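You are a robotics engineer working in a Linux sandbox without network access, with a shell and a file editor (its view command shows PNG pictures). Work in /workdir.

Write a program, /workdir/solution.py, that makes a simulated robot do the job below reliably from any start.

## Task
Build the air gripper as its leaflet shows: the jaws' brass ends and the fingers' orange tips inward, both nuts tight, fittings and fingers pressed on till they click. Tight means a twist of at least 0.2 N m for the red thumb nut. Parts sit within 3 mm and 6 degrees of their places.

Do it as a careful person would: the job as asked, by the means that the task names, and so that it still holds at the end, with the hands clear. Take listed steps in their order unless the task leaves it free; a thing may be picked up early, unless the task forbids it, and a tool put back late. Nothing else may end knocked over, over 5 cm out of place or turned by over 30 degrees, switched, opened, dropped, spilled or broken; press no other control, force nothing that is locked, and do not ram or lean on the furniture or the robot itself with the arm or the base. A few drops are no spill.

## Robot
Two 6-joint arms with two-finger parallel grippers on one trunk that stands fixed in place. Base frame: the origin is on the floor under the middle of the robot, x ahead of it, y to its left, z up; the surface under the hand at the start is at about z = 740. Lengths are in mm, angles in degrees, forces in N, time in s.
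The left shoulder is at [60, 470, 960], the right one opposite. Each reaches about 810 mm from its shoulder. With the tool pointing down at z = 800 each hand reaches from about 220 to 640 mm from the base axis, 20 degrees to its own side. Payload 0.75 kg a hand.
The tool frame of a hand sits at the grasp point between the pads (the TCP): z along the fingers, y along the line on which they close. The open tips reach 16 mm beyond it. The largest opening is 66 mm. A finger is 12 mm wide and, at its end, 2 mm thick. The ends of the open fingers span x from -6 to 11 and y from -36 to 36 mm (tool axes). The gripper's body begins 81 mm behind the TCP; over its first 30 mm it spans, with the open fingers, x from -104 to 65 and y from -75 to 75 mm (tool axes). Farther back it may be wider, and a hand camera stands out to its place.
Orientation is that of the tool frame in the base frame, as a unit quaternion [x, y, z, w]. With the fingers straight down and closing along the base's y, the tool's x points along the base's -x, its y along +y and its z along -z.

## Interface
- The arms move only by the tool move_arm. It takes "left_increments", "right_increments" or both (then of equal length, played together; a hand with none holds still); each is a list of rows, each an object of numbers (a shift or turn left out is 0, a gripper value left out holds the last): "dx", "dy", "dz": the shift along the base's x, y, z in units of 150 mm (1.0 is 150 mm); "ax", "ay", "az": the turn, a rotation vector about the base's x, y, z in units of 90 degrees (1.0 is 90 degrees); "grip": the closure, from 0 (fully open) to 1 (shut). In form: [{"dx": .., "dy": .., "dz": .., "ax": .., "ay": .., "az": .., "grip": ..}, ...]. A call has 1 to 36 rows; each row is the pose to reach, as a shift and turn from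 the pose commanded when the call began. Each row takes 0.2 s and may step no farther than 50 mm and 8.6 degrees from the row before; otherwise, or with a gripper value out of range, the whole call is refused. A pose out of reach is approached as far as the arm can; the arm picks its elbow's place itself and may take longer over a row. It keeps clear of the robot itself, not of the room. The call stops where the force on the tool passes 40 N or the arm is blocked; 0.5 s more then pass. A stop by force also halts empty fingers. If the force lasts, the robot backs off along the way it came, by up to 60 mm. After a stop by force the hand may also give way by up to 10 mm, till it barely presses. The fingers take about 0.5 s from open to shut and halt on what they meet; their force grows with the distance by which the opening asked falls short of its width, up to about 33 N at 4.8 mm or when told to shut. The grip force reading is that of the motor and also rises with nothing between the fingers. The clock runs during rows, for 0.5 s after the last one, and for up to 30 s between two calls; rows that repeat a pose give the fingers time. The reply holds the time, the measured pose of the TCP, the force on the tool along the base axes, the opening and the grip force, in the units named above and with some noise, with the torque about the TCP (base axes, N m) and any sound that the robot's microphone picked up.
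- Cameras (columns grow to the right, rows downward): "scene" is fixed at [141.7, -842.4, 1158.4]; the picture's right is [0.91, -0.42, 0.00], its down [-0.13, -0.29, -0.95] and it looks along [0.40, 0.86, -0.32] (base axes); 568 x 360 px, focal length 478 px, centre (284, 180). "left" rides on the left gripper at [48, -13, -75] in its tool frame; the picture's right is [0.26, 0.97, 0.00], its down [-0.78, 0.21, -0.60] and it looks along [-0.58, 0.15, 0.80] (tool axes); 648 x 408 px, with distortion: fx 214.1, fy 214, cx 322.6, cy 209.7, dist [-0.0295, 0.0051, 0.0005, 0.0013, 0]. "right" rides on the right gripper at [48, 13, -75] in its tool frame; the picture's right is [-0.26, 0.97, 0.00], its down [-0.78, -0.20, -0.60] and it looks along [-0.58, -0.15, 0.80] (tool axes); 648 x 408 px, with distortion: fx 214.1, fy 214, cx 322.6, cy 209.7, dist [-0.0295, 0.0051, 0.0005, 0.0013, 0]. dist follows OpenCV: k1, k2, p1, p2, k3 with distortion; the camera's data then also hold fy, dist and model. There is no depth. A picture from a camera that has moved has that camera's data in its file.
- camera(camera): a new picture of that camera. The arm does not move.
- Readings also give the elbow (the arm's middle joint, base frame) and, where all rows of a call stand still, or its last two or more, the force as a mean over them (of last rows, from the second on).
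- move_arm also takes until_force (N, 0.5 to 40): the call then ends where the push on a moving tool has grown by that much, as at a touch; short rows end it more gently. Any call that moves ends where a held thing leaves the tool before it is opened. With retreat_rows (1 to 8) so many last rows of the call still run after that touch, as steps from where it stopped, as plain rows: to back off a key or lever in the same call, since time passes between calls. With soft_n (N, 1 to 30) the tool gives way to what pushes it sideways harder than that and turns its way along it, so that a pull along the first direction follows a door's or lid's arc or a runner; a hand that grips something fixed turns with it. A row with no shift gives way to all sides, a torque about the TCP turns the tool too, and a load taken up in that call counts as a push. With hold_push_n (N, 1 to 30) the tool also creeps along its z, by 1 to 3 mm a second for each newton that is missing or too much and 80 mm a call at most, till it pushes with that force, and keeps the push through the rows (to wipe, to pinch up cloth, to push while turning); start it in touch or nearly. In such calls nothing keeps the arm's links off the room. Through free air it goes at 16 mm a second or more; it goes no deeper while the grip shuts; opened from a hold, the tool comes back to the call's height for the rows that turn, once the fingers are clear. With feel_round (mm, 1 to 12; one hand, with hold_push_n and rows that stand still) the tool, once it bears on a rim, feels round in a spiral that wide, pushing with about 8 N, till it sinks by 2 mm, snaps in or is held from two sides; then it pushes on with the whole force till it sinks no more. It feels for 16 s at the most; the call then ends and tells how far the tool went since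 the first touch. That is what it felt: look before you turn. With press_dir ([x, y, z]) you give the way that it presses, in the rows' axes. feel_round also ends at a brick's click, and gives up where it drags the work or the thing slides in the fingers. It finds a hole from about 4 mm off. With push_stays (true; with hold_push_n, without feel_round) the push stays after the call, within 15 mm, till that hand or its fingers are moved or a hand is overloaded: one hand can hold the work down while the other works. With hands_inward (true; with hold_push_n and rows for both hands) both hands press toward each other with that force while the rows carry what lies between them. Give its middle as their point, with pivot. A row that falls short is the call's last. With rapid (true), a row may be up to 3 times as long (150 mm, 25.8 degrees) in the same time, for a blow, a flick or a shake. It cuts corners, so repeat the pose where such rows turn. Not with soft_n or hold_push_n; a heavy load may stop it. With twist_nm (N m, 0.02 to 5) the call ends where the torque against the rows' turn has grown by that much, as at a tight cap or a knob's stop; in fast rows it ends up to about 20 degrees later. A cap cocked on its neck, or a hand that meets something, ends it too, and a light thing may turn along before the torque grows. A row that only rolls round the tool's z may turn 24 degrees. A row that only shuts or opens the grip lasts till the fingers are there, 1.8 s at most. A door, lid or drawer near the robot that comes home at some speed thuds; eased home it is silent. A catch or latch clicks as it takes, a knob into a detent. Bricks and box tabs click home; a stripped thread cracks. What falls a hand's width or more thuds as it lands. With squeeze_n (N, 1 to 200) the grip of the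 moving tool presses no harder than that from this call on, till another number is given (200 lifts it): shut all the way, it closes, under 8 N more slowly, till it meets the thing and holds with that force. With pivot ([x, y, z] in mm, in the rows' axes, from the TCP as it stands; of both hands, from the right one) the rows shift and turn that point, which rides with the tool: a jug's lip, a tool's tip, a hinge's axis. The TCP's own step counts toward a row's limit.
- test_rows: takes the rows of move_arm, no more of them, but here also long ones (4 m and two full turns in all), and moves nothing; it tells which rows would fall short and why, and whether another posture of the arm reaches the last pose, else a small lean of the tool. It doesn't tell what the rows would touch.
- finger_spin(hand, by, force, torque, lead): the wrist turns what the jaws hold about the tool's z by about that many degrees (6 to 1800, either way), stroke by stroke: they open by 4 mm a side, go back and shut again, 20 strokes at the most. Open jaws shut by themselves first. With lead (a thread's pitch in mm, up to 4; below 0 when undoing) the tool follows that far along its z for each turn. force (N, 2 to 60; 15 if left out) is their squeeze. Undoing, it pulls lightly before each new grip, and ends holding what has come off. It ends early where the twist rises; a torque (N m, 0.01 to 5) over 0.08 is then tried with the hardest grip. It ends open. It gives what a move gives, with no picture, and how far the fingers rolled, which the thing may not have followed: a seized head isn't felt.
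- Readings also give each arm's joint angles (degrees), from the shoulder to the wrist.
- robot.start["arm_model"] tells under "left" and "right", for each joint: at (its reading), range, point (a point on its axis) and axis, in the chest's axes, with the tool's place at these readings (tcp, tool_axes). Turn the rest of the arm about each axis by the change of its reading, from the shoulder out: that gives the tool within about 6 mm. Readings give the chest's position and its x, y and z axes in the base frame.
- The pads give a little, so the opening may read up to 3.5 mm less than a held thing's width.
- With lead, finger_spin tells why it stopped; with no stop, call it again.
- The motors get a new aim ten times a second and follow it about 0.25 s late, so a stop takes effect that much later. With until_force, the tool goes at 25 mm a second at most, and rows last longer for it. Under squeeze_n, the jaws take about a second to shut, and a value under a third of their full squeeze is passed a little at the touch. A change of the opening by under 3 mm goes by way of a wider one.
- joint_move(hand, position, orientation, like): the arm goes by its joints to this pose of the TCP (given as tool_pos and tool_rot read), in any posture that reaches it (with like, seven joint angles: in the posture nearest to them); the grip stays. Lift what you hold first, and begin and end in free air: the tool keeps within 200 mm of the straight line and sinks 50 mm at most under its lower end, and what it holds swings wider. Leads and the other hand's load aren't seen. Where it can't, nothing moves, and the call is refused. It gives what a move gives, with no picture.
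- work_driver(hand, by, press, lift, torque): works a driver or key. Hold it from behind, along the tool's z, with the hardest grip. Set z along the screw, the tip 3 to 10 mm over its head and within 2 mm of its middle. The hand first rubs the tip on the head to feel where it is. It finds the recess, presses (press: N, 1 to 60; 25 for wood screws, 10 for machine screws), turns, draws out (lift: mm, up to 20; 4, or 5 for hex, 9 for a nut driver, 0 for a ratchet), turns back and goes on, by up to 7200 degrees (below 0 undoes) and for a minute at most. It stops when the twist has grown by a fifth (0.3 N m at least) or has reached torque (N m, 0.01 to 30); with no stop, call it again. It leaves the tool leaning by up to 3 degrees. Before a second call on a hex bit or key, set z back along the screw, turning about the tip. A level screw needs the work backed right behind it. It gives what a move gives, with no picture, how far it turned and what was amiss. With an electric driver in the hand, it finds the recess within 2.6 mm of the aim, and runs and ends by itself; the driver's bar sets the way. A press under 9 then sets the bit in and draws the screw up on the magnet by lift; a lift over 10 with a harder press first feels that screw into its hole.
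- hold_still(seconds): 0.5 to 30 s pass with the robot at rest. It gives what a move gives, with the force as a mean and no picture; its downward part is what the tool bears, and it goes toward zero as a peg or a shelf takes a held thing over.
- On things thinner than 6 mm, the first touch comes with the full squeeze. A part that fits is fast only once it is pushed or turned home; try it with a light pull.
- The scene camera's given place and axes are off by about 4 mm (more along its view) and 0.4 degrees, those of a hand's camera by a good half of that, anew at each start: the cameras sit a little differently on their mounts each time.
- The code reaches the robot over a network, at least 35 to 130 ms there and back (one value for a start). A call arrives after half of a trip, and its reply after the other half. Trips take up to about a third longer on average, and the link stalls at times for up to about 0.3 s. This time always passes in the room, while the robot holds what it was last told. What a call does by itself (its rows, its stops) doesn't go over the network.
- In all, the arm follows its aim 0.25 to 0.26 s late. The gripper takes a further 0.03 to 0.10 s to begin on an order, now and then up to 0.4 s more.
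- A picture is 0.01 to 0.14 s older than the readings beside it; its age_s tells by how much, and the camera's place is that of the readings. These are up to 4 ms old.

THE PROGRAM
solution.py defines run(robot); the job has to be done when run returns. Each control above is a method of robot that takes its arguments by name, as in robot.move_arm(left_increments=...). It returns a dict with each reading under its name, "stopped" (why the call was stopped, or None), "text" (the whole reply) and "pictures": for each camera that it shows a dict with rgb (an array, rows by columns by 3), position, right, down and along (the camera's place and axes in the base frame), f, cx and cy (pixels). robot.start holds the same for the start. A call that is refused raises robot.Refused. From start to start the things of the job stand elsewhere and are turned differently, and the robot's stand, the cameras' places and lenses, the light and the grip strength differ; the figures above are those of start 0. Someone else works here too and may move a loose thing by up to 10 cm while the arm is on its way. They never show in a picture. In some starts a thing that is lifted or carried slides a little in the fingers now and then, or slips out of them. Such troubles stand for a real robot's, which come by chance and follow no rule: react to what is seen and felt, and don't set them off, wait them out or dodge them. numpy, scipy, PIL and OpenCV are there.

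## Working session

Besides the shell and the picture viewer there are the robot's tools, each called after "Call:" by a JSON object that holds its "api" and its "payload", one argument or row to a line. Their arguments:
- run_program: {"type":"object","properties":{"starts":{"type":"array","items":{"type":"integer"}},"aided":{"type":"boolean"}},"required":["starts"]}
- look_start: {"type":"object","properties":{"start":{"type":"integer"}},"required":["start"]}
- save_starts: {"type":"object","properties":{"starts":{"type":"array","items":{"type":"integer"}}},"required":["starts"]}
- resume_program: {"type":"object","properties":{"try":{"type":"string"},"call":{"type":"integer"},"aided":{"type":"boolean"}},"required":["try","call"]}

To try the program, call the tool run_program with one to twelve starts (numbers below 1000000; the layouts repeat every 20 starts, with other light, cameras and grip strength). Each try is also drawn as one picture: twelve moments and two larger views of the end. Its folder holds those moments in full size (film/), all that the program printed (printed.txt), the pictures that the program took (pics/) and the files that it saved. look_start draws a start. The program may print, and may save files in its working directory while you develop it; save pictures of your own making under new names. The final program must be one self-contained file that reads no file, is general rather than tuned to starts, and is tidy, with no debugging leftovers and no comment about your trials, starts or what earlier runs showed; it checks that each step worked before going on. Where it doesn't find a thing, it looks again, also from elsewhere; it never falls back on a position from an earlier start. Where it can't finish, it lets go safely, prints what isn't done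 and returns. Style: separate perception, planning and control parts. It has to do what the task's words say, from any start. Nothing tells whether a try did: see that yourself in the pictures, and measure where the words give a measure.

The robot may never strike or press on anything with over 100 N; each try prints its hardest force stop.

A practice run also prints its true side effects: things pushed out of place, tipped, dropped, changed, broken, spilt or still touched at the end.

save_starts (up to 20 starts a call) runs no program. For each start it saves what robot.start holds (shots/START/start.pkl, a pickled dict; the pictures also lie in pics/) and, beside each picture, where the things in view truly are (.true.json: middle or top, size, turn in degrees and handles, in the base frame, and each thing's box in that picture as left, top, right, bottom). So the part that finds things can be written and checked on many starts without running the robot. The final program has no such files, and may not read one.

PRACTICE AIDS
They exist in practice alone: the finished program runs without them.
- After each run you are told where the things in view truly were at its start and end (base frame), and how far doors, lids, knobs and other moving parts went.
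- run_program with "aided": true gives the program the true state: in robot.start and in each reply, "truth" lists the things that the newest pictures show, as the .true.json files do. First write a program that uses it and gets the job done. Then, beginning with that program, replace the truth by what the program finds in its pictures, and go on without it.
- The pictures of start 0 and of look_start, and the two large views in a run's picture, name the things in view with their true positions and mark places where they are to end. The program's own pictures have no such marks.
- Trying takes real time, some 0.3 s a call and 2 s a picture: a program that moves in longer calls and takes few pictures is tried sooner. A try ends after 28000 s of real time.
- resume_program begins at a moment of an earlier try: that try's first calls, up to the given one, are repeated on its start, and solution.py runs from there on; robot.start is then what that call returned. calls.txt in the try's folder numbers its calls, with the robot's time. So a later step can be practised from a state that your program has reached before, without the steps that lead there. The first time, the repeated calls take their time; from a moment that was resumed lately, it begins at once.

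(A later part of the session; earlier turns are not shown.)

```bash
cd /workdir && cat src/c_models.py src/d_vision.py
```

```text
# ======================================================================================
# Perception: the robot's fingers and the things of the job
# ======================================================================================

OPEN_WIDTH = 66.0
TIP_Z = 16.0
PAD_X = 2.7
FINGER_BLADE = np.array([(7.9, 0, 16), (-1.8, 0, 16), (7.9, 2, 16), (-1.8, 2, 16), (-20.6, 5.2, -35.8),
                         (-20.6, 25, -35.8), (19.4, 27, -40.8), (20.5, 5, -43.5), (-20, 6, -64)])
FINGER_KNUCKLE = np.array([(x, y, z) for x, z in ((20, -41), (26, -46), (28.5, -53), (29, -67), (-20, -64))
                           for y in (5, 29)])


def both_fingers(points, width):
    """Points of one finger, given from its pad outward, on both fingers in the tool's frame."""
    return [(np.asarray(points, float) + (0, width / 2, 0)) * (1, side, 1) for side in (1, -1)]


def finger_outline(width):
    """The edges of the fingertips that stand out against the table."""
    shape = Shape()
    corners = [(7.2, 0, 16), (-1.8, 0, 16), (-20.6, 5.2, -35.8), (7.9, 2, 16), (19.4, 27, -40.8), (5, 6, -15)]
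    for side, (front, back, heel, crest, knee, inside) in zip((1, -1), both_fingers(corners, width)):
        inward = np.array([0.0, -side, 0.0])
        for start, end, first, last, normal in ((front, back, 0.1, 0.9, inward), (back, heel, 0.04, 1.0, inward),
                                                (crest, knee, 0.03, 0.6, unit((1, 0, 0.2)))):
            shape.add_edge(start + first * (end - start), start + last * (end - start),
                           (normal, inside, "black"), (-normal, inside, "black"))
    return shape


def turned_piece(shape, radius, z0, z1, side, top=None, top_radius=None, at=(0, 0), **options):
    """Adds a round solid, conical if it has another radius at its top."""
    lower, upper = circle(radius, *at), circle(top_radius or radius, *at)
    return shape.solid(at_height(lower, z0), at_height(upper, z1), side, top, **options)


# Places on the body. Its frame lies on the table under the bore, with y along the row of studs.
PORTS = [(-43.0, side * 25.0, 42.0) for side in (-1, 1)]
SENSOR_HOLES = [(0.0, side * 82.0, 46.0) for side in (-1, 1)]
STUD_Y, STUD_TOP = 54.0, 88.0
BLOCK_TOP = 58.0
GUIDE_HEIGHT, COVER_HEIGHT = 16.0, 5.0
BOARD_TOP, REST_TOP = 16.0, 12.0


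def body_shape():
    shape = Shape().prism(rectangle(-59.7, 59.7, -84.7, 84.7), 0, 10, "steel", "bright", edges=("upper",))
    shape.prism(rectangle(-23.85, 23.85, -65.85, 65.85), 22, BLOCK_TOP, "black", "dim")
    shape.prism(rectangle(-55.7, -23.85, -43.85, 43.85), 22, 42, "black", "dim")
    shape.mark(circle(14.9), BLOCK_TOP, "bright", "dim")
    for side, port, hole in zip((-1, 1), PORTS, SENSOR_HOLES):
        shape.prism(rectangle(-10.85, 10.85, *sorted((side * 65.85, side * 91.8))), 22, 46, "black", "dim")
        for x, y, z in (port, hole):
            shape.mark(circle(5.85, x, y), z, "bright", "dim")
        stud = (0, side * STUD_Y)
        turned_piece(shape, 3.9, BLOCK_TOP, STUD_TOP - 2, "steel", at=stud, edges=("side",))
        turned_piece(shape, 3.9, STUD_TOP - 2, STUD_TOP, "steel", "bright", 3.0, at=stud, edges=("upper",))
    return shape


def slotted_plate(height, slot, side, top, slot_inside):
    """The guide or the cover: the frame around the slot hides things, the slot doesn't."""
    shape = Shape().prism(rectangle(-24, 24, -66, 66), 0, height, side, top)
    shape.solids.clear()
    x, y = slot
    for bar in ((-24, -x, -66, 66), (x, 24, -66, 66), (-x, x, y, 66), (-x, x, -66, -y)):
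        shape.prism(rectangle(*bar), 0, height, side, edges=())
    shape.mark(rectangle(-x, x, -y, y), height, slot_inside, top)
    for end in (-1, 1):
        shape.mark(circle(4.5, 0, end * STUD_Y), height, "any", top)
    return shape


def board_shape():
    return Shape().prism(rectangle(-89.9, 89.9, -79.9, 79.9), 0, BOARD_TOP, "steel", "grey", edges=("upper",))


def leaflet_shape():
    """The lower part of the leaning card, with room at its sides. Its frame lies under the front edge."""
    lower, upper = rectangle(0, 3, -218, 218), rectangle(140, 143, -218, 218)
    shape = Shape().solid(at_height(lower, 0), at_height(upper, 200), "bright", edges=())
    left, right, rise = np.array([0, 210.0, 0]), np.array([0, -210.0, 0]), np.array([70.0, 0, 100])
    face = (unit((-1, 0, 0.7)), rise, "bright")
    shape.add_edge(left, right, face, (UP, -rise * (1, 0, 0), "mat"))
    for corner in (left, right):
        shape.add_edge(corner, corner + rise, face, (-face[0], rise, "bright"))
    return shape


def jaw_shape():
    """Its frame lies under the post, with y toward the brass end."""
    shape = Shape().prism(rectangle(-8, 8, -10.05, 9.9), 0, 11, "steel", "bright")
    shape.prism(rectangle(-7.85, 7.85, 9.9, 16), 0, 11, "gold")
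    return shape.prism(rectangle(-5.9, 5.9, -5.9, 5.9), 11, 30.6, "steel", "bright", edges=("side", "upper"))


def finger_shape():
    """Its frame lies under the socket, with y toward the orange tip."""
    shape = Shape().prism(rectangle(-9.3, 9.3, -9.35, 9.35), 0, 51.6, "black")
    return shape.prism(rectangle(-9.5, 9.5, 9.35, 20.7), 36, 51.8, "orange")


def nut_shape():
    shape = turned_piece(Shape(), 7.3, 0, 16.2, "red")
    return turned_piece(shape, 12.6, 16.2, 26.8, "red").mark(circle(4.4), 26.8, "any", "red")


def piston_shape():
    shape = turned_piece(Shape(), 12.7, 0, 7.8, "black", edges=())
    turned_piece(shape, 12.95, 7.8, 10.7, "bright", rounded=True)
    turned_piece(shape, 5.85, 10.7, 29.5, "gold", edges=("side", "lower"))
    return turned_piece(shape, 5.85, 29.5, 34.7, "gold", top_radius=3.45, edges=("side", "upper"))


def sensor_shape():
    shape = turned_piece(Shape(), 4.0, 0, 24.5, "steel", edges=("side", "lower"))
    return turned_piece(shape, 6.5, 24.5, 43.4, "gold")


def fitting_shape():
    shape = turned_piece(Shape(), 4.0, 0, 11, "steel", edges=("side", "lower"))
    turned_piece(shape, 6.8, 11, 28.5, "steel", edges=("side",))
    return turned_piece(shape, 7.05, 28.5, 31.8, "blue").mark(circle(3.0), 31.8, "any", "blue")


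class Kind:
    """A sort of thing.

    keys are patches by which it is noticed: stuff, place on the thing and size. turns are the turns
    about its own z that leave it as it was; a round thing has all of them. falls are the tilts, about x
    and y, at which it can lie when it has fallen over.
    """

    def __init__(self, name, shape, keys, turns=(0,), falls=(), fixed=False, levels=(0.0,)):
        self.name, self.shape, self.keys, self.fixed, self.levels = name, shape, keys, fixed, levels
        self.round = turns is None
        self.turns = tuple(range(-180, 180, 15)) if self.round else turns
        self.corners = shape.corners()
        low, high = self.corners.min(0), self.corners.max(0)
        self.middle, self.radius = (low + high) / 2, np.linalg.norm(high - low) / 2
        self.rests = [self.resting(turn((x, y, 0))) for x, y in ((0, 0), *falls)]

    def resting(self, rotation):
        """Its pose, so turned, on the level z = 0 with its middle over the origin."""
        return pose((*-(rotation @ self.middle)[:2], -(self.corners @ rotation[2]).min()), rotation)

    def play(self, place, shift, swivel, axes=np.eye(3)):
        """The covariance of its pose where it rests; lying, it can also rock."""
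        if lies(place):
            return spread_matrix((shift, shift, 1.0, 2.5, 2.5, swivel), axes)
        return spread_matrix((shift, shift, 0.2, 0.05, 0.05, 0.0 if self.round else swivel), axes)


KINDS = {kind.name: kind for kind in (
    Kind("body", body_shape(), [("black", (0, 0, BLOCK_TOP), (48, 132))], fixed=True),
    Kind("board", board_shape(), [("grey", (0, 0, BOARD_TOP), (180, 160))], turns=(0, 180)),
    Kind("leaflet", leaflet_shape(), []),
    Kind("guide", slotted_plate(GUIDE_HEIGHT, (8.47, 34.45), "steel", "grey", "steel"),
         [("grey", (0, 0, GUIDE_HEIGHT), (48, 132))], turns=(0, 180)),
    Kind("cover", slotted_plate(COVER_HEIGHT, (6.6, 32.0), "blue", "blue", "any"),
         [("blue", (0, 0, COVER_HEIGHT), (48, 132))], turns=(0, 180), levels=(REST_TOP, 0.0)),
    Kind("finger", finger_shape(), [("orange", (0, 15, 46), (14, 14))],
         falls=((0, 90), (0, -90), (90, 0), (-72.5, 0), (0, 180))),
    Kind("nut", nut_shape(), [("red", (0, 0, 22), (24, 24))], turns=None, falls=((0, 72), (0, 90), (0, 180))),
    Kind("sensor", sensor_shape(), [("gold", (0, 0, 36), (14, 14))], turns=None, falls=((0, 87), (0, 180))),
    Kind("fitting", fitting_shape(), [("blue", (0, 0, 31), (12, 12))], turns=None, falls=((0, 90), (0, 180))),
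    Kind("piston", piston_shape(), [("gold", (0, 0, 24), (14, 14))], turns=None, falls=((0, 111), (0, 90))),
    Kind("jaw", jaw_shape(), [("gold", (0, 13, 7), (10, 10)), ("grey", (0, 0, 28), (12, 12))],
         falls=((0, 93), (0, -93), (96, 0), (-90, 0), (-117, 0))),
)}
PAIRS = ("fitting", "sensor", "jaw", "nut", "finger")
NESTS = {"fitting": [(-60, 0, 5), (0, 0, 5)], "nut": [(-60, -55, 16), (0, -55, 16)],
         "sensor": [(-60, 55, 4), (0, 55, 4)], "piston": [(60, 0, 16)]}


# ======================================================================================
# Perception: pictures and fitting
# ======================================================================================

MAT_COLOUR = np.array([100.0, 130.0, 105.0])


def soft(value, threshold, width):
    """A soft step from 0 to 1 where the value passes the threshold."""
    return np.clip(0.5 + (value - threshold) / (2 * width), 0, 1)


def sample(image, pixels, interpolation=cv2.INTER_LINEAR):
    flat = np.ascontiguousarray(pixels, np.float32).reshape(-1, pixels.shape[-2], 2)
    values = cv2.remap(image, flat, None, interpolation, borderMode=cv2.BORDER_REPLICATE)
    return values.reshape(pixels.shape[:-1] + image.shape[2:])


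def told_pose(shot):
    return pose(shot["position"], Rotation.from_matrix(np.c_[shot["right"], shot["down"], shot["along"]]).as_matrix())


class Picture:
    """A picture with its lens, its colours balanced on the green mat and sorted into stuffs."""

    def __init__(self, shot):
        self.focal = np.array([shot["f"], shot.get("fy", shot["f"])], float)
        self.centre = np.array([shot["cx"], shot["cy"]], float) - 0.5
        self.distortion = np.array(shot.get("dist", np.zeros(5)), float)
        self.rgb = self.balanced(np.asarray(shot["rgb"], np.float32))
        self.size = np.array(self.rgb.shape[1::-1])
        self.free = np.ones(self.rgb.shape[:2], np.uint8)
        self.stuffs = self.sorted_colours()
        self.slopes = {}

    @staticmethod
    def balanced(rgb):
        logs = np.log(cv2.blur(rgb, (5, 5))[::3, ::3].reshape(-1, 3) + 4)
        colour = np.c_[logs[:, 0] - logs[:, 1], logs[:, 2] - logs[:, 1]]
        green = (colour.sum(1) < -0.24) & (np.abs(colour[:, 0] - colour[:, 1]) < 0.55) & (logs[:, 1] > 3.9)
        if green.sum() < 100:
            return rgb
        green &= np.abs(colour - np.median(colour[green], 0)).max(1) < 0.1
        return rgb * (MAT_COLOUR / (np.exp(np.median(logs[green], 0)) - 4)).astype(np.float32)

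    def sorted_colours(self):
        logs = np.log(cv2.GaussianBlur(self.rgb, (0, 0), 0.6) + 6)
        redness, warmth = logs[..., 0] - logs[..., 1], logs[..., 0] - logs[..., 2]
        light = logs.mean(2) - np.log(MAT_COLOUR + 6).mean()
        plain = soft(-np.abs(warmth), -0.5, 0.15) * soft(-redness, -0.35, 0.1)
        maps = {
            "any": np.ones_like(light),
            "mat": plain * soft(-redness, 0.13, 0.05),
            "grey": plain * soft(redness, -0.13, 0.05) * soft(light, -0.75, 0.2),
            "black": plain * soft(-light, 0.3, 0.2) * np.maximum(soft(redness, -0.17, 0.05), soft(-light, 0.9, 0.2)),
            "steel": plain,
            "bright": plain * soft(redness, -0.15, 0.06) * soft(light, -0.45, 0.25),
            "blue": soft(-warmth, 0.5, 0.15),
            "red": soft(redness, 0.6, 0.15) * soft(redness - 0.62 * warmth, 0.0, 0.1),
            "orange": soft(warmth, 0.8, 0.2) * soft(redness - 0.22 * warmth, 0, 0.08) * soft(0.6 * warmth - redness, 0, 0.1),
            "gold": soft(warmth, 0.55, 0.2) * soft(0.29 * warmth - redness, 0, 0.08),
            "dim": soft(-light, 0.1, 0.4),
        }
        return np.stack([maps[name] for name in STUFFS]).astype(np.float32)

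    def stuff(self, name):
        return self.stuffs[STUFFS.index(name)] * self.free

    def project(self, points):
        """Pixels of points in the camera's frame."""
        flat = points[..., :2] / np.maximum(points[..., 2:], 1.0)
        k1, k2, p1, p2, _ = self.distortion
        x, y = flat[..., 0], flat[..., 1]
        r2 = np.minimum(x * x + y * y, 5.0)
        grow = 1 + k1 * r2 + k2 * r2 * r2
        bent = np.stack([x * grow + 2 * p1 * x * y + p2 * (r2 + 2 * x * x),
                         y * grow + p1 * (r2 + 2 * y * y) + 2 * p2 * x * y], -1)
        return bent * self.focal + self.centre

    def pixel_slopes(self, points):
        """How the pixels move with the points, (n, 2, 3)."""
        base = self.project(points)
        return np.stack([(self.project(points + 0.01 * axis) - base) / 0.01 for axis in np.eye(3)], -1)

    def cover(self, hulls, margin):
        """Marks the convex hulls of point sets in the camera's frame as not to be looked at."""
        for points in hulls:
            hull = cv2.convexHull(np.round(self.project(points)).astype(np.int32))
            cv2.fillConvexPoly(self.free, hull, 0)
            cv2.polylines(self.free, [hull], True, 0, 2 * margin)

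    def is_free(self, pixels):
        inside = ((pixels > 3) & (pixels < self.size - 4)).all(-1)
        spots = np.clip(np.round(pixels).astype(int), 0, self.size - 1)
        return inside & (self.free[spots[..., 1], spots[..., 0]] > 0)

    def likeness(self, stuffs, pixels):
        """How well the pixels (m, n, 2) look like the n stuffs; a negative stuff means any other."""
        spots = np.clip(np.round(pixels).astype(int), 0, self.size - 1)
        value = self.stuffs[np.abs(stuffs), spots[..., 1], spots[..., 0]]
        telling = ~np.isin(-stuffs, (STUFFS.index("steel"), STUFFS.index("dim")))
        return np.where(stuffs >= 0, 0.1 + 0.9 * value, 1 - 0.7 * value * telling)

    def sides_agree(self, edges, pixels, offsets):
        inner, outer = (np.max([self.likeness(stuffs, pixels + sign * offset * edges.normal) for offset in offsets], 0)
                        for sign, stuffs in ((-1, edges.inner), (1, edges.outer)))
        return inner * outer

    def edge_strength(self, edges, pixels, blur):
        """Coarse evidence, from 0 to 1, for the edges at the pixels (m, n, 2)."""
        if blur not in self.slopes:
            smooth = cv2.GaussianBlur(self.rgb, (0, 0), blur)
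            scale = blur / (smooth.mean(2, keepdims=True) + 30)
            dy, dx = (np.gradient(smooth, axis=axis) * scale for axis in (0, 1))
            self.slopes[blur] = np.dstack([(dx * dx).sum(2), 2 * (dx * dy).sum(2), (dy * dy).sum(2)])
        nx, ny = edges.normal[..., 0], edges.normal[..., 1]
        slope = np.sqrt((sample(self.slopes[blur], pixels) * np.stack([nx * nx, nx * ny, ny * ny], -1)).sum(-1).clip(0))
        return slope / (slope + 0.12) * self.sides_agree(edges, pixels, [1.8 + 0.45 * blur])

    def edge_peaks(self, edges, reach):
        """Offsets along each edge's normal, within reach, at which there is an edge, and their scores."""
        steps = np.arange(-reach - 1.5, reach + 1.51, 0.5)
        lines = edges.pixel + steps[:, None, None] * edges.normal
        along = edges.normal[:, ::-1] * (1, -1)
        profile = sum(sample(self.rgb, lines + shift * along, cv2.INTER_CUBIC) for shift in (-0.8, 0, 0.8)) / 3
        slope = np.linalg.norm(ndimage.gaussian_filter1d(profile, 1.1, axis=0, order=1), axis=-1) * 2
        before, here, after = slope[1:-3], slope[2:-2], slope[3:-1]
        peak = (here > before) & (here >= after)
        offsets = steps[2:-2, None] + np.where(peak, 0.25 * (before - after) / np.minimum(before + after - 2 * here, -1e-6), 0)
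        contrast = here / (profile[2:-2].mean(-1) + 30)
        scores = contrast ** 2 / (contrast ** 2 + 0.07 ** 2) * (0.6 + 0.4 * contrast / (contrast + 0.3))
        return offsets, scores * peak * self.sides_agree(edges, lines[2:-2], (1.6, 2.8)) * self.is_free(lines[2:-2])


class Edges:
    """The edge samples of a shape that a picture should show, for a pose of the shape in the camera's frame."""

    def __init__(self, picture, shape, seen_at, screens=(), most=700):
        eye = inverse(seen_at)[:3, 3]
        index, inward, inner, outer = shape.facing(eye)
        table = shape.table[index]
        points = apply(seen_at, table[:, :3])
        keep = picture.is_free(picture.project(points)) & (points[:, 2] > 20)
        for other, other_at in screens:
            back = inverse(other_at)
            keep[keep] = ~other.hides(apply(back, points[keep]), back[:3, 3])
        self.share = keep.sum() / max(len(keep), 1)
        keep = np.flatnonzero(keep)
        stride = len(keep) // most + 1
        keep = keep[::stride]
        self.local, self.inner, self.outer = table[keep, :3], inner[keep], outer[keep]
        points = points[keep]
        slopes = picture.pixel_slopes(points) @ seen_at[:3, :3]
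        along = np.einsum("nij,nj->ni", slopes, table[keep, 3:6])
        normal = unit(along[:, ::-1] * (1, -1))
        into = (np.einsum("nij,nj->ni", slopes, inward[keep]) * normal).sum(1)
        self.normal = normal * np.where(into > 0, -1, 1)[:, None]
        self.pixel = picture.project(points)
        self.weight = np.minimum(np.linalg.norm(along, axis=1) * table[keep, 6] * stride / 3, 1)
        crease = (self.outer >= 0) & ((table[keep, 8:11] * table[keep, 15:18]).sum(1) < 0.9)
        self.weight *= np.where(crease, 0.5, 1.0)

    def __len__(self):
        return len(self.local)

    def motion(self, picture, seen_at):
        """How far each edge lies from its first place, along its normal, and how that grows with a step."""
        points = apply(seen_at, self.local)
        slope = np.einsum("ni,nij->nj", self.normal, picture.pixel_slopes(points))
        lever = np.radians(np.cross(points - seen_at[:3, 3], slope))
        return ((picture.project(points) - self.pixel) * self.normal).sum(1), np.c_[slope, lever]


def search(picture, shape, seen_at, covariance, screens=(), most=2000):
    """The score and the pose, among those that the covariance allows, at which the edges are best met."""
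    edges = Edges(picture, shape, seen_at, screens, most=220)
    if len(edges) < 6:
        return 0.0, seen_at
    root = np.linalg.cholesky(covariance + 1e-6 * np.eye(6))
    motion = edges.motion(picture, seen_at)[1] @ root
    values, vectors = np.linalg.eigh(motion.T @ motion / len(edges))
    pixels_per_sigma = np.sqrt(2 * values.clip(1e-9))
    apart = 1.5
    while np.prod(2 * (2.6 * pixels_per_sigma // apart) + 1) > most:
        apart *= 1.15
    counts = 2.6 * pixels_per_sigma // apart
    grid = np.array(list(itertools.product(*(np.arange(-n, n + 1) for n in counts)))) * apart / pixels_per_sigma
    grid = grid[(grid ** 2).sum(1) < 10]
    directions = root @ vectors
    steps = grid @ directions.T
    rotations = Rotation.from_rotvec(steps[:, 3:], degrees=True).as_matrix() @ seen_at[:3, :3]
    pixels = picture.project(edges.local @ rotations.transpose(0, 2, 1) + (seen_at[:3, 3] + steps[:, :3])[:, None])
    blur = 1.1 * 1.5 ** round(np.log(apart / 1.5) / np.log(1.5))
    strength = np.where(picture.is_free(pixels), picture.edge_strength(edges, pixels, blur), 0.12)
    scores = strength @ edges.weight / (edges.weight.sum() + 2) * (1 - 0.012 * (grid ** 2).sum(1))
    best = nudged(seen_at, steps[scores.argmax()])
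    if apart < 2:
        return scores.max(), best
    narrow = directions * np.minimum(0.45 * apart / pixels_per_sigma, 1)
    return search(picture, shape, best, narrow @ narrow.T, screens, most)


class Match:
    """A shape's pose in the camera's frame, refined from a start on the picture's edges under a prior.

    support is the share of the expected edges that were found, share is how much of the shape is in view.
    """

    def __init__(self, picture, shape, prior, covariance, start, screens=(), reaches=(3, 2, 1.5), noise=0.8):
        self.pose, self.support, self.expected, self.share = start, 0.0, 0.0, 0.0
        stiffness = np.linalg.inv(covariance + 1e-6 * np.eye(6))
        for reach in reaches:
            edges = Edges(picture, shape, self.pose, screens)
            if len(edges) < 6:
                self.support = 0.0
                return
            offsets, scores = picture.edge_peaks(edges, reach)
            for width in (0.7 * reach, 0.5 * reach, 0.4 * reach):
                moved, rows = edges.motion(picture, self.pose)
                merits = scores * np.exp(-0.5 * ((offsets - moved) / width) ** 2)
                chosen = merits.argmax(0), np.arange(len(edges))
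                weight = merits[chosen] * edges.weight
                self.information = (rows.T * weight) @ rows / noise ** 2
                pull = rows.T @ (weight * (offsets[chosen] - moved)) / noise ** 2
                step = np.linalg.solve(self.information + stiffness, pull + stiffness @ gap(prior, self.pose))
                self.pose = nudged(self.pose, step)
            self.pull = pull - self.information @ step
            self.expected, self.share = edges.weight.sum(), edges.share
            self.support = weight.sum() / (self.expected + 1)
        self.covariance = np.linalg.inv(self.information + stiffness)
        self.floor = self.model_error(picture, apply(self.pose, edges.local), weight + 1e-6)

    def model_error(self, picture, points, weight):
        """The covariance of what blur and the shape's own errors add, however many edges are seen."""
        middle = weight @ points / weight.sum()
        radius = np.sqrt(weight @ ((points - middle) ** 2).sum(1) / weight.sum()) + 1
        distance = np.linalg.norm(middle)
        error = 0.1 + 0.15 * distance / picture.focal[0]
        floor = np.zeros((6, 6))
        floor[:3, :3] = error ** 2 * (np.eye(3) + np.outer(middle, middle) / radius ** 2)
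        floor[3:, 3:] = (0.3 + np.degrees(1.5 * error / radius)) ** 2 * np.eye(3)
        carry = carry_over(self.pose[:3, 3] - middle)
        return carry @ floor @ carry.T
```

```bash
cd /workdir && cat src/a_geometry.py src/e_filter.py; cat devtail.py ex.py exd.py nt.sh lg.py vw.py
```

```text
"""Builds the air gripper of the leaflet with two arms, guided by the hand cameras.

The file has four parts: geometry, perception, planning and control.
Lengths are in mm, angles in degrees unless they are called radians, poses are 4 x 4 matrices.
"""
import contextlib
import functools
import itertools
import re

import cv2
import numpy as np
from scipy import ndimage
from scipy.spatial import ConvexHull, cKDTree
from scipy.spatial.transform import Rotation

# ======================================================================================
# Geometry
# ======================================================================================

UP = np.array([0.0, 0.0, 1.0])
TABLE_Z = 740.0


def unit(v):
    v = np.asarray(v, float)
    return v / np.maximum(np.linalg.norm(v, axis=-1, keepdims=True), 1e-12)


def turn(vector):
    """Rotation matrix of a rotation vector in degrees."""
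    return cv2.Rodrigues(np.radians(np.asarray(vector, float)))[0]


def turn_vector(matrix):
    return Rotation.from_matrix(matrix[:3, :3]).as_rotvec(degrees=True)


def pose(position=(0, 0, 0), rotation=None):
    result = np.eye(4)
    result[:3, 3] = position
    if rotation is not None:
        result[:3, :3] = rotation
    return result


def upright(x, y, z, yaw=0.0):
    return pose((x, y, z), turn((0, 0, yaw)))


def inverse(frame):
    return pose(-frame[:3, :3].T @ frame[:3, 3], frame[:3, :3].T)


def apply(frame, points):
    return np.asarray(points, float) @ frame[:3, :3].T + frame[:3, 3]


def nudged(frame, step):
    """The pose shifted by step[:3] and turned about its own origin by step[3:], in outer axes."""
    return pose(frame[:3, 3] + step[:3], turn(step[3:]) @ frame[:3, :3])


def gap(goal, frame):
    """The step that nudges frame onto goal."""
    return np.r_[goal[:3, 3] - frame[:3, 3], turn_vector(goal[:3, :3] @ frame[:3, :3].T)]


def raised(frame, height):
    return pose(frame[:3, 3] + height * UP, frame[:3, :3])


def heading(vector):
    return float(np.degrees(np.arctan2(vector[1], vector[0])))


def yaw_of(frame):
    return heading(frame[:3, 0])


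def tilt_of(frame):
    return float(np.degrees(np.arccos(np.clip(frame[2, 2], -1, 1))))


def lies(frame):
    """Whether a thing at this pose has fallen over."""
    return tilt_of(frame) > 30


def spun(angle):
    return upright(0, 0, 0, angle)


def levelled(frame, rest):
    """The resting pose, slid and swivelled on its level to where the frame is."""
    swivel = turn_vector(frame[:3, :3] @ rest[:3, :3].T)[2]
    return pose((*frame[:2, 3], rest[2, 3]), turn((0, 0, swivel)) @ rest[:3, :3])


def apart(first, second):
    """The level distance between two poses."""
    return float(np.linalg.norm(first[:2, 3] - second[:2, 3]))


def cross_matrix(v):
    """Matrices that form the cross product with each of the vectors."""
    x, y, z = np.moveaxis(np.asarray(v, float), -1, 0)
    o = np.zeros_like(x)
    return np.stack([np.stack(row, -1) for row in ((o, -z, y), (z, o, -x), (-y, x, o))], -2)


def carry_over(lever):
    """How a step about one origin shows as a step about another, at the lever from it."""
    matrix = np.eye(6)
    matrix[:3, 3:] = -np.radians(cross_matrix(lever))
    return matrix


def both_turned(rotation):
    return np.kron(np.eye(2), rotation)


def about(point, vector):
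    """The motion that turns things about a point."""
    rotation = turn(vector)
    return pose(point - rotation @ point, rotation)


def angle_about(axis, start, end):
    return float(np.degrees(np.arctan2(np.cross(start, end) @ axis, start @ end - (start @ axis) * (end @ axis))))


class Linkage:
    """The six joints of an arm in its elbow-up posture, worked out from the pose of the tool."""

    def __init__(self, start, side):
        model = start["arm_model"][side]
        chest = pose(start["chest position"], np.transpose(start["chest axes"]))
        _, self.shoulder, _, elbow, _, wrist, _ = apply(chest, model["point"])
        self.upper_arm = np.linalg.norm(elbow - self.shoulder)
        self.forearm = np.linalg.norm(wrist - elbow)
        self.hand = np.linalg.norm(apply(chest, model["tcp"]) - wrist)

    def wrist(self, tool):
        return tool[:3, 3] - self.hand * tool[:3, 2]

    def slack(self, tool):
        """How much farther the arm could stretch."""
        return self.upper_arm + self.forearm - np.linalg.norm(self.wrist(tool) - self.shoulder)

    def joints(self, tool):
        """A point on each joint's axis and the axes, from the shoulder out."""
        wrist = self.wrist(tool)
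        line = unit(wrist - self.shoulder)
        span = self.upper_arm + self.forearm - max(self.slack(tool), 1.0)
        hinge = unit(np.cross(UP, line))
        along = (span ** 2 + self.upper_arm ** 2 - self.forearm ** 2) / (2 * span)
        elbow = self.shoulder + along * line + np.sqrt(max(self.upper_arm ** 2 - along ** 2, 0)) * np.cross(line, hinge)
        forearm = unit(wrist - elbow)
        points = np.array([self.shoulder, self.shoulder, elbow, wrist, wrist, wrist])
        return points, np.array([UP, hinge, hinge, forearm, unit(np.cross(forearm, tool[:3, 2])), tool[:3, 2]])

    def wrist_angles(self, tool):
        """Forearm roll, wrist pitch and wrist roll."""
        _, (_, _, hinge, forearm, pitch, roll) = self.joints(tool)
        return angle_about(forearm, hinge, pitch), angle_about(pitch, forearm, roll), angle_about(roll, pitch, tool[:3, 1])

    def slopes(self, tool):
        """The tool's step for one degree of each joint, as columns."""
        points, axes = self.joints(tool)
        return np.c_[np.radians(np.cross(axes, tool[:3, 3] - points)), axes].T

    def bent(self, tool, angles):
        """The tool's pose after each joint has turned on by its angle."""
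        for point, axis, angle in reversed(list(zip(*self.joints(tool), angles))):
            tool = about(point, axis * angle) @ tool
        return tool


# ======================================================================================
# Perception: one Kalman filter for the errors of the arms and the poses of the things
# ======================================================================================

STATE_SIZE = 150


class Linked:
    """A pose that depends on the filter's state, with the slope of its step against that state."""

    def __init__(self, frame, slope=None):
        self.pose = frame
        self.slope = np.zeros((6, STATE_SIZE)) if slope is None else slope

    def __matmul__(self, other):
        frame = self.pose @ other.pose
        carried = carry_over(frame[:3, 3] - self.pose[:3, 3]) @ self.slope
        return Linked(frame, carried + both_turned(self.pose[:3, :3]) @ other.slope)

    def seen_from(self, viewer):
        carried = carry_over(self.pose[:3, 3] - viewer.pose[:3, 3]) @ viewer.slope
        return Linked(inverse(viewer.pose) @ self.pose, both_turned(viewer.pose[:3, :3].T) @ (self.slope - carried))


def spread_matrix(sigmas, rotation=np.eye(3)):
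    """The covariance of a step whose parts have these sigmas along the axes of the rotation."""
    root = both_turned(rotation) * np.asarray(sigmas, float)
    return root @ root.T


class Unknown:
    """A piece of the filter's state: a pose or a row of numbers."""

    def __init__(self, value, span):
        self.value, self.span = value, span

    def shift(self, step):
        self.value = nudged(self.value, step) if self.value.ndim == 2 else self.value + step

    def linked(self):
        return Linked(self.value, np.eye(STATE_SIZE)[self.span])


class Filter:
    def __init__(self):
        self.covariance = np.zeros((STATE_SIZE, STATE_SIZE))
        self.unknowns = []

    def add(self, value, sigmas):
        first = self.unknowns[-1].span.stop if self.unknowns else 0
        self.unknowns.append(Unknown(value, slice(first, first + len(sigmas))))
        self.loosen(self.unknowns[-1], np.diag(np.square(sigmas)))
        return self.unknowns[-1]

    def loosen(self, unknown, covariance):
        self.covariance[unknown.span, unknown.span] += covariance

    def assign(self, unknown, linked, covariance):
        """Makes a pose of the state equal to a linked pose, give or take the covariance."""
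        unknown.value = linked.pose
        rows = linked.slope @ self.covariance
        own = rows @ linked.slope.T
        self.covariance[unknown.span] = rows
        self.covariance[:, unknown.span] = rows.T
        self.covariance[unknown.span, unknown.span] = own + covariance

    def fade(self, unknown, kept, sigmas):
        """Keeps a share of some numbers and lets the rest of them be new."""
        unknown.value = kept * unknown.value
        self.covariance[unknown.span] *= kept
        self.covariance[:, unknown.span] *= kept
        self.loosen(unknown, (1 - kept ** 2) * np.diag(np.square(sigmas)))

    def spread(self, linked):
        return linked.slope @ self.covariance @ linked.slope.T

    def update(self, linked, information, pull, floor):
        """Takes in a measurement of the linked pose's step, given in information form plus a noise floor."""
        shared = self.covariance @ linked.slope.T
        gain = shared @ np.linalg.inv(np.eye(6) + information @ (linked.slope @ shared + floor))
        change = gain @ pull
        self.covariance -= gain @ information @ shared.T
        self.covariance = (self.covariance + self.covariance.T) / 2
        for unknown in self.unknowns:
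            unknown.shift(change[unknown.span])


class Hand:
    """Where a hand and its camera truly are for a pose that the motors read."""

    DRIFT = (0.7, 0.7, 0.7, 0.25, 0.25, 0.25)

    def __init__(self, start, side, estimator):
        self.side, self.filter = side, estimator
        self.linkage = Linkage(start, side)
        self.read = read_pose(start, side)
        self.width = start[f"{side}_grip_width"]
        self.told_mount = inverse(self.read) @ told_pose(start["pictures"][side])
        self.mount = estimator.add(self.told_mount, (2.5, 2.5, 3.0, 0.25, 0.25, 0.25))
        self.joints = estimator.add(np.zeros(6), (1.0, 1.0, 1.5, 2.0, 2.5, 2.5))
        self.base = estimator.add(np.zeros(3), (2.0, 2.0, 3.0))
        self.drift = estimator.add(np.zeros(6), self.DRIFT)
        self.calibrations = 0

    def move_to(self, read):
        """The error that the joints' offsets don't explain changes with the way travelled."""
        step = gap(read, self.read)
        way = np.linalg.norm(step[:3]) / 300 + np.linalg.norm(step[3:]) / 70
        self.filter.fade(self.drift, np.exp(-way), self.DRIFT)
        self.read = read

    def true_for(self, read):
        return nudged(self.linkage.bent(read, self.joints.value), self.drift.value + np.r_[self.base.value, 0, 0, 0])

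    def read_for(self, true):
        read = true
        for _ in range(4):
            read = nudged(read, gap(true, self.true_for(read)))
        return read

    def tool(self):
        linked = Linked(self.true_for(self.read))
        linked.slope[:, self.joints.span] = self.linkage.slopes(self.read)
        linked.slope[:3, self.base.span] = np.eye(3)
        linked.slope[:, self.drift.span] = np.eye(6)
        return linked

    def camera(self):
        return self.tool() @ self.mount.linked()


def read_pose(reply, side):
    return pose(reply[f"{side}_tool_pos"], Rotation.from_quat(reply[f"{side}_tool_rot"]).as_matrix())


# ---- development only ----
import pickle as _pickle, time as _time, sys as _sys, os as _os, traceback as _tb
np.set_printoptions(precision=1, suppress=True, linewidth=200)
_NAMES={'gripper piston':'piston','jaw guide':'guide','blue cover plate':'cover','sliding jaw':'jaw','yellow sensor':'sensor','gripper finger':'finger','air fitting':'fitting','red thumb nut':'nut','kit board':'board'}
class _Tap:
    """Logs every call."""
    def __init__(self, robot):
        self.robot, self.start, self.Refused, self.log = robot, robot.start, robot.Refused, []
        self.notes = open('notes.txt', 'w'); self.t0 = _time.time(); self.file = open('log.pkl', 'wb'); self.calls = 0; self.time = 0
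        self.state = None; self.places = {}; self.tcp = {}
        if RESUME:
            self.state = _pickle.load(open(f'/workdir/runs/{RESUME[0]}/ckpt_{RESUME[1]:04d}.pkl', 'rb'))
            self.calls = RESUME[1]; self.now = robot.start; self.start = self.state['start']
        _pickle.dump(('start', {}, self.start), self.file)
        self.views = open('views.pkl', 'wb')
    def __getattr__(self, name):
        def call(**kw):
            self.calls += 1
            r = getattr(self.robot, name)(**kw)
            if name != 'camera': _pickle.dump((name, kw, r, self.calls), self.file); self.file.flush()
            self.time = r.get('time', self.time); self.last = r; self.tcp.update({s: np.array(r[s + '_tool_pos']) for s in ('left', 'right') if s + '_tool_pos' in r}); _watch(r)
            extra = [l for l in r['text'].split('\n') if l and not l.startswith(('time', 'left', 'right', 'chest', 'truth', 'stops so far'))] if name != 'camera' else []
            if extra or r['stopped']: note('   !!', name, r['stopped'] or '', *[e for e in extra if not r['stopped'] or r['stopped'] not in e])
            return r
        return call
def note(*a):
    print(f'[{_TAP.calls} {_TAP.time:.0f}s]', *a, file=_TAP.notes, flush=True)
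def _tap(robot):
    global _TAP
    _TAP = _Tap(robot); return _TAP
def _plain(o):
    return {k: v for k, v in vars(o).items() if isinstance(v, (int, float, bool, str, np.ndarray, np.number, np.bool_, set, tuple)) or v is None}
def _world_state(W):
    return dict(cov=W.filter.covariance.astype(np.float64), values=[u.value for u in W.filter.unknowns], hands={s: _plain(h) for s, h in W.hands.items()},
                things=[dict(_plain(t), holder=t.holder.side if t.holder else None, nest=bool(t.nest)) for t in W.things])
def _load_world(W, st):
    W.filter.covariance = st['cov'].copy()
    for u, v in zip(W.filter.unknowns, st['values']): u.value = v
    for s, h in W.hands.items(): vars(h).update(st['hands'][s])
    for t, d in zip(W.things, st['things']):
        vars(t).update(d); t.holder = W.hands.get(d['holder']); t.nest = W.one('board') if d.get('nest') else None
def _truth(r):
    t = r.get('truth') or []
    if isinstance(t, dict): t = t.get('things', [])
    return t
def _versus(t, truth):
    c = [x for x in truth if _NAMES.get(x['name']) == t.kind.name]
    if not c: return ''
    m = apply(t.pose, t.kind.middle); x = min(c, key=lambda x: np.linalg.norm(m - x['centre']))
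    return f" est-true {np.round(m - x['centre'], 1)} z {x['foot_top_z'][0]:.0f} yaw {x['yaw']:.0f} tilt {x['tilt']}/{tilt_of(t.pose):.0f}"
def _sighted(job, view, t):
    note('   sight', t.kind.name + '(held)' * bool(t.holder), f'{t.support:.2f}' if t in view.seen else 'MISS', _versus(t, _truth(_TAP.last)))
def _nut(seat):
    c = [t for t in _truth(_TAP.last) if "nut" in t["name"]]
    if not c: return ''
    t = min(c, key=lambda t: np.linalg.norm(np.array(t['centre'][:2]) - seat.pose[:2, 3])); return int(t['yaw']), t['centre'][2]
def _watch(r):
    """Notes things that moved far without being near a hand."""
    for t in _truth(r):
        key = t['name']; old = _TAP.places.setdefault(key, [])
        c = np.array(t['centre'], float)
        if not any(np.linalg.norm(c - o) < 4 for o in old):
            hands = [_TAP.tcp[s] for s in _TAP.tcp]
            if _TAP.calls > 9 and all(np.linalg.norm(c - h) > 45 for h in hands) and len(old) >= 1 + (_NAMES.get(key) in PAIRS): note('   ?? NEW PLACE', key, t['centre'], 'yaw', t['yaw'], 'tilt', t['tilt'], t['foot_top_z'])
            old.append(c)
def _looked(job, view, reply, but=()):
    W = job.world
    _pickle.dump(dict(call=_TAP.calls, side=view.hand.side, shot=reply['pictures'][view.hand.side], world=_world_state(W), truth=_truth(reply),
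                      seen=[W.things.index(t) for t in view.seen]), _TAP.views); _TAP.views.flush()
    tool = view.hand.tool().pose
    near = sorted([t for t in W.known(*but) if t.kind.name not in ('board', 'leaflet')], key=lambda t: np.linalg.norm(apply(t.pose, t.kind.middle) - apply(tool, PINCH)))[:2]
    out = [f"{t.kind.name} {f'{t.support:.2f}' if t in view.seen else 'MISS'}" + _versus(t, _truth(reply)) for t in near]
    note('   look', view.hand.side, '; '.join(out))
def _report(job):
    note('WORLD', '; '.join(f"{t.kind.name} {t.pose[:3, 3].round().astype(int)} {yaw_of(t.pose):.0f} {t.support:.2f}" if t.known else t.kind.name + ' NONE' for t in job.world.things))
def _checkpoint(job, plan=None):
    W = job.world
    st = dict(start=_TAP.start, world=_world_state(W), arms={s: dict(_plain(a), reply={k: v for k, v in a.reply.items() if k != 'pictures'}) for s, a in job.arms.items()}, job=_plain(job),
              seats=[W.things.index(s.part) if s.part else None for s in job.seats])
    if plan: st['plan'] = dict(_plain(plan), thing=W.things.index(plan.thing), hold=HOLDS[plan.thing.kind.name].index(plan.hold), seat=job.seats.index(plan.seat) if plan.seat else None)
    _pickle.dump(st, open(f'ckpt_{_TAP.calls:04d}.pkl', 'wb')); note('CKPT', _TAP.calls)
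def _restore(job, st):
    W = job.world; _load_world(W, st['world']); vars(job).update(st['job'])
    for s, a in job.arms.items(): vars(a).update(st['arms'][s])
    for s, i in zip(job.seats, st['seats']):
        if i is not None: s.part = W.things[i]; s.part.seat = s
    if 'plan' in st:
        d = st['plan']; plan = Plan.__new__(Plan); vars(plan).update(d); plan.thing = W.things[d['thing']]
        plan.hold = HOLDS[plan.thing.kind.name][d['hold']]; plan.seat = job.seats[d['seat']] if d['seat'] is not None else None
        return plan
def _dev_run(job):
    try:
        plan = _restore(job, _TAP.state) if _TAP.state else None
        if _TAP.state: note('RESUMED', *[gap(read_pose(_TAP.now, s), h.read) for s, h in job.world.hands.items() if s + '_tool_pos' in _TAP.now])
        _experiment(job, plan)
    except Exception:
        note(_tb.format_exc()); print(_tb.format_exc()[-300:])
    note('END real', round(_time.time() - _TAP.t0), 'cpu', round(_time.process_time()))
def _experiment(job, plan):
    try:
        job.build()
    except (Unfinished, Setback, job.robot.Refused) as trouble:
        note('NOT FINISHED', repr(trouble)); print('NOT FINISHED', trouble)
    job.withdraw()
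def _experiment(job, plan):
    job.survey()
    W = job.world
    x = W.one('board').pose[0, 3]; g = W.one('guide').pose[0, 3]
    names = ['fitting', 'sensor', 'nut', 'piston'] if x < 440 and g < 365 else ['jaw', 'finger', 'jaw', 'finger'] if x > 490 else ['piston', 'finger', 'cover', 'nut']
    note('NAMES', names)
    used = []
    for k, name in enumerate(names):
        thing = next(t for t in W.all(name) if t not in used); used.append(thing)
        if not thing.known: continue
        plan = job.planner.to_mat(thing); arm = job.arms[plan.side]
        note('DROP', name)
        try:
            job.pick(plan)
            above = raised(plan.put, 60)
            job.go(arm, above)
            arm.play([nudged(arm.aim, np.array([4.0 * i * (k % 2), -5.0 * i, 0, 0, 3.0 * i, 0])) for i in range(1, 4)])
            arm.play([nudged(arm.aim, np.array([6.0 * i * (k % 2), -6.0 * i, 0, 0, 0, 0])) for i in range(1, 5)], plan.hold.width + 10)
        except Setback as s: note('SETBACK', s)
        W.lose(thing); job.back_off(arm, plan.hold.width + 10)
        for _ in range(5):
            job.seek_missing()
            if not thing.known: note('NOT FOUND'); break
            plan = job.planner.to_mat(thing)
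            if not plan: note('NO PLAN'); break
            job.carry_out(plan)
            if thing.staged: break
        view = job.look(arm if not plan else job.arms[plan.side]); _sighted(job, view, thing)
    job.withdraw()
#!/bin/bash
# nt.sh run : condensed notes
sed 's/; the commanded pose is now the measured one//; s/(the readings are from after the stop)//; s/the force on the tool passed its limit at//; s/stopped in row/row/' runs/$1/notes.txt | grep -v "lined up\|at take\|back \[\|WORLD\| look "
exec(open('/workdir/dev.py').read())
run=sys.argv[1];a,b=int(sys.argv[2]),int(sys.argv[3]);name=sys.argv[4] if len(sys.argv)>4 else None
for l in load_log(run)[1:]:
    if a<=l[3]<=b:
        n,kw,r,c=l;side='left' if 'left_increments' in kw else 'right';rows=kw.get(side+'_increments',[{}]);e=rows[-1]
        tr=[(t['centre'],t['tilt']) for t in _truth(r) if name and name in t['name']]
        print(c,side[0],len(rows),np.array([e.get(k,0)*150 for k in('dx','dy','dz')]),'g%.2f'%e.get('grip',-1),'pos',r[side+'_tool_pos'],'F',r[side+'_ft_force'],'w',r[side+'_grip_width'],r.get('heard',''),r['stopped'] or '',tr)
"""vw.py run scale half-box calls... : overlay of the believed world on the pictures"""
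from dev import *
run,scale,box=sys.argv[1],float(sys.argv[2]),int(sys.argv[3]);calls=list(map(int,sys.argv[4:]));ims=[];lab=[]
for v in load_views(run):
    if v['call'] in calls or -v['call'] in calls:
        W,view=restored(run,v);back=inverse(view.hand.camera().pose)
        items=[(t.kind.shape,back@t.pose) for t in W.known()] if v['call'] in calls else []
        ims.append(draw(view.picture,items,scale,box or None,masked=False,focus=apply(inverse(view.hand.mount.value),(0,0,35))));lab.append(v['call'])
mont(ims,max(1,min(len(ims),int(1500//ims[0].shape[1]))),'v/a.png',labels=lab)
```

```bash
cd /workdir && ls runs | tail -20; ./nt.sh 016_start24 | cut -c1-170 | head -120
```

```text
009_start0
010_start0
011_start0
011_start2
011_start4
012_start1
012_start4
012_start5
013_start0
013_start4
013_start5
014_start0
014_start4
014_start5
015_start101
015_start109
015_start119
016_start24
016_start32
016_start33
[12 34s] NAMES ['fitting', 'sensor', 'nut', 'piston']
[12 34s] DROP fitting
[14 40s]    sight fitting 0.45  est-true [-0.  -0.5  0. ] z 745 yaw 128 tilt 0/0
[17 45s] closed 12.2 27.2 [-0.4  1.7 -0.5  0.  -0.1  0.2]
[21 54s]    ?? NEW PLACE air fitting [460.0, -283.0, 747.0] yaw 84.0 tilt 90 [737.0, 756.0]
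[21 54s] LOST fitting [ 444.9 -304.6  807.4]
[41 111s] FOUND fitting True 0.42 [ 443.  -286.8  747.1] 176 91
[41 111s] PLAN fitting right lean 90  yaw 177 (array([ 436.2, -262.1]), 90) 5
[43 125s]    sight fitting 0.34  est-true [ 0.5 -0.2  0.2] z 737 yaw 84 tilt 90/90
[46 130s] closed 12.3 27.1 [ 1.5  2.2 -0.   0.6 -0.3 -0.1]
[49 136s]    ?? NEW PLACE locating dowel [648.0, -537.0, 761.0] yaw -90.0 tilt 0 [744.0, 778.0]
[49 136s]    sight fitting(held) MISS  est-true [0.7 0.1 0.9] z 751 yaw 62 tilt 87/89
[49 136s] in hand [-1.5  0.  -0.   0.  -0.2  0. ]
[50 138s] down, off [ 0.4 -0.3  0.   0.5 -0.1  0. ] [-6.7 -2.3  8.1]
[52 142s] PLAN fitting right lean 55  yaw 150 (array([ 450., -270.]), 0) 75
[54 146s]    sight fitting MISS  est-true [-1.7 -1.8  0.1] z 738 yaw 60 tilt 90/90
[54 146s] LOST fitting [ 434.5 -261.8  747.1]
[54 146s] SETBACK the fitting isn't where it was
[64 186s] FOUND fitting True 0.36 [ 436.2 -261.1  747.1] -30 89
[64 186s] PLAN fitting right lean 55  yaw 152 (array([ 450., -270.]), 0) 99
[66 194s]    sight fitting MISS  est-true [ 0.1 -0.6  0.3] z 738 yaw 60 tilt 90/89
[66 194s] LOST fitting [ 436.1 -261.2  747.1]
[66 194s] SETBACK the fitting isn't where it was
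[74 215s] FOUND fitting True 0.35 [ 436.5 -259.8  747. ] 138 90
[74 215s] PLAN fitting right lean 55  yaw 150 (array([ 450., -270.]), 0) 125
[76 223s]    sight fitting MISS  est-true [ 0.2  0.3 -0. ] z 738 yaw 60 tilt 90/90
[76 223s] LOST fitting [ 436.4 -259.8  747. ]
[76 223s] SETBACK the fitting isn't where it was
[86 250s] FOUND fitting True 0.35 [ 436.1 -261.4  747.1] -25 89
[86 250s] PLAN fitting right lean 55  yaw 153 (array([ 450., -270.]), 0) 149
[88 258s]    sight fitting MISS  est-true [ 0.1 -0.8  0.2] z 738 yaw 60 tilt 90/89
[88 258s] LOST fitting [ 436.  -261.5  747.1]
[88 258s] SETBACK the fitting isn't where it was
[91 264s]    sight fitting MISS  est-true [ 0.1 -0.8  0.2] z 738 yaw 60 tilt 90/89
[91 264s] DROP sensor
[93 271s]    sight sensor 0.48  est-true [-0.3 -0.  -0.3] z 744 yaw 128 tilt 0/0
[96 275s] closed 11.7 27.0 [ 0.   1.9 -0.8  0.2  0.3 -0. ]
[100 283s]    ?? NEW PLACE yellow sensor [443.0, -320.0, 747.0] yaw -39.0 tilt 90 [738.0, 755.0]
[100 283s]    ?? NEW PLACE air fitting [439.0, -287.0, 747.0] yaw -122.0 tilt 90 [737.0, 756.0]
[100 283s] LOST sensor [ 477.1 -305.5  805.8]
[104 288s] FOUND sensor True 0.44 [ 432.9 -339.   745.1] 52 87
[106 292s] FOUND fitting True 0.37 [ 428.6 -279.2  746.6] 149 93
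[106 292s] PLAN sensor right lean 85  yaw -123 (array([ 410. , -221.7]), 87) 8
[108 310s]    sight sensor 0.49  est-true [ 0.2 -0.8 -0. ] z 738 yaw -39 tilt 90/87
[111 315s] closed 11.7 27.1 [-1.  -1.5  0.2  0.   0.  -0.2]
[114 320s]    sight sensor(held) 0.39  est-true [-0.3  1.  -1.3] z 752 yaw 0 tilt 90/90
[114 320s] in hand [ 0.5 -0.1 -0.7  0.   3.3  0. ]
[115 323s] down, off [-0.1 -2.2  1.3  0.2 -0.4  0.1] [1.5 0.2 7. ]
[117 326s] PLAN sensor right lean -50  yaw 90 (array([ 410., -200.]), 0) 75
[120 336s]    sight sensor 0.47  est-true [ 0.5 -0.1 -0.7] z 738 yaw -1 tilt 90/88
[123 341s] closed 11.7 27.2 [ 1.4 -0.8  0.1 -0.3  0.3  0.3]
[127 354s]    sight sensor(held) 0.54  est-true [ 0.8  0.1 -0.1] z 757 yaw 153 tilt 1/1
[127 354s] in hand [-1.2 -0.1  0.5  0.3 -1.1  0.2]
[128 357s] down, off [-0.6  0.1  0.   0.3  0.1 -0.2] [0.7 2.4 5.7]
[131 360s]    sight sensor 0.53  est-true [ 1.  -0.2 -0.3] z 740 yaw 153 tilt 0/0
[131 360s] DROP nut
[133 366s]    sight nut 0.47  est-true [0.5 0.3 0.7] z 756 yaw 128 tilt 0/0
[136 371s] closed 24.2 27.2 [ 0.4  1.9  1.   0.2 -0.1  0.2]
[140 379s]    ?? NEW PLACE red thumb nut [329.0, -379.0, 754.0] yaw 95.0 tilt 180 [740.0, 767.0]
[140 379s] LOST nut [ 404.2 -405.2  808.2]
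[144 384s] FOUND nut True 0.45 [ 331.2 -379.4  767.3] 179 179
[144 384s] PLAN nut right lean 140  yaw -166 (array([ 416.7, -381.6]), 90) 69
[146 416s]    ?? NEW PLACE steel shaft [480.0, -595.0, 760.0] yaw -90.0 tilt 0 [754.0, 766.0]
[146 416s]    sight nut 0.40  est-true [ 0.9 -0.5  0.8] z 740 yaw 95 tilt 180/179
[149 422s] closed 24.4 27.2 [ 0.8 -0.3  0.4 -0.3  0.1  0.1]
[152 430s]    sight nut(held) 0.33  est-true [1.5 0.4 0.8] z 748 yaw -150 tilt 88/89
[152 430s] in hand [ 0.1  0.1 -1.2  1.   0.6  0.3]
[153 433s] down, off [-1.5  0.4 -0.3 -0.3  0.1  0.4] [ 2.1 -0.7  7.4]
[155 436s] PLAN nut right lean 55  yaw -61 (array([ 410., -370.]), 0) 76
[157 443s]    sight nut 0.42  est-true [0.4 0.4 0.5] z 737 yaw -151 tilt 90/89
[160 448s] closed 24.1 27.2 [-0.4  0.2  0.6 -0.1 -0.1 -0.2]
[163 456s]    sight nut(held) 0.54  est-true [ 0.8 -0.5  0.5] z 751 yaw -121 tilt 1/2
[163 456s] in hand [ 0.7  0.   0.2 -0.1 -0.3  0. ]
[164 459s] down, off [-0.8  0.7 -0.9 -0.5 -0.2  0. ] [ 2.9 -1.1  9. ]
[167 462s]    sight nut MISS  est-true [0.1 0.1 0.4] z 740 yaw -121 tilt 0/0
[167 462s] DROP piston
[170 476s]    sight piston 0.44  est-true [ 1.5 -0.3  0.2] z 756 yaw 128 tilt 0/0
[173 480s] closed 10.6 27.2 [ 2.3 -0.1  1.1  0.  -0.3  0.1]
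[177 488s]    ?? NEW PLACE gripper piston [260.0, -87.0, 757.0] yaw 119.0 tilt 0 [740.0, 775.0]
[177 488s] LOST piston [296.5 -88.8 797.1]
[182 497s] FOUND piston True 0.42 [261.6 -87.  740. ] 0 0
[182 497s] PLAN piston right lean 0  yaw -120 (array([ 310., -120.]), 0) 0
[184 504s]    sight piston 0.49  est-true [1.4 0.3 0.3] z 740 yaw 119 tilt 0/0
[187 509s] closed 10.7 27.3 [ 1.2 -0.2 -0.1  0.   0.2 -0.4]
[190 513s]    sight piston(held) 0.56  est-true [ 1.1  0.1 -0.2] z 755 yaw 119 tilt 0/0
[190 513s] in hand [ 0.  -0.3  0.2  0.5 -0.1 -0. ]
[191 516s] down, off [-1.2 -2.1 -0.1 -0.2  0.1 -0. ] [-4.9 -7.6  8. ]
[194 520s]    sight piston 0.53  est-true [1.4 0.6 0.4] z 740 yaw 118 tilt 0/0
[195 524s] END real 1057 cpu 199
```

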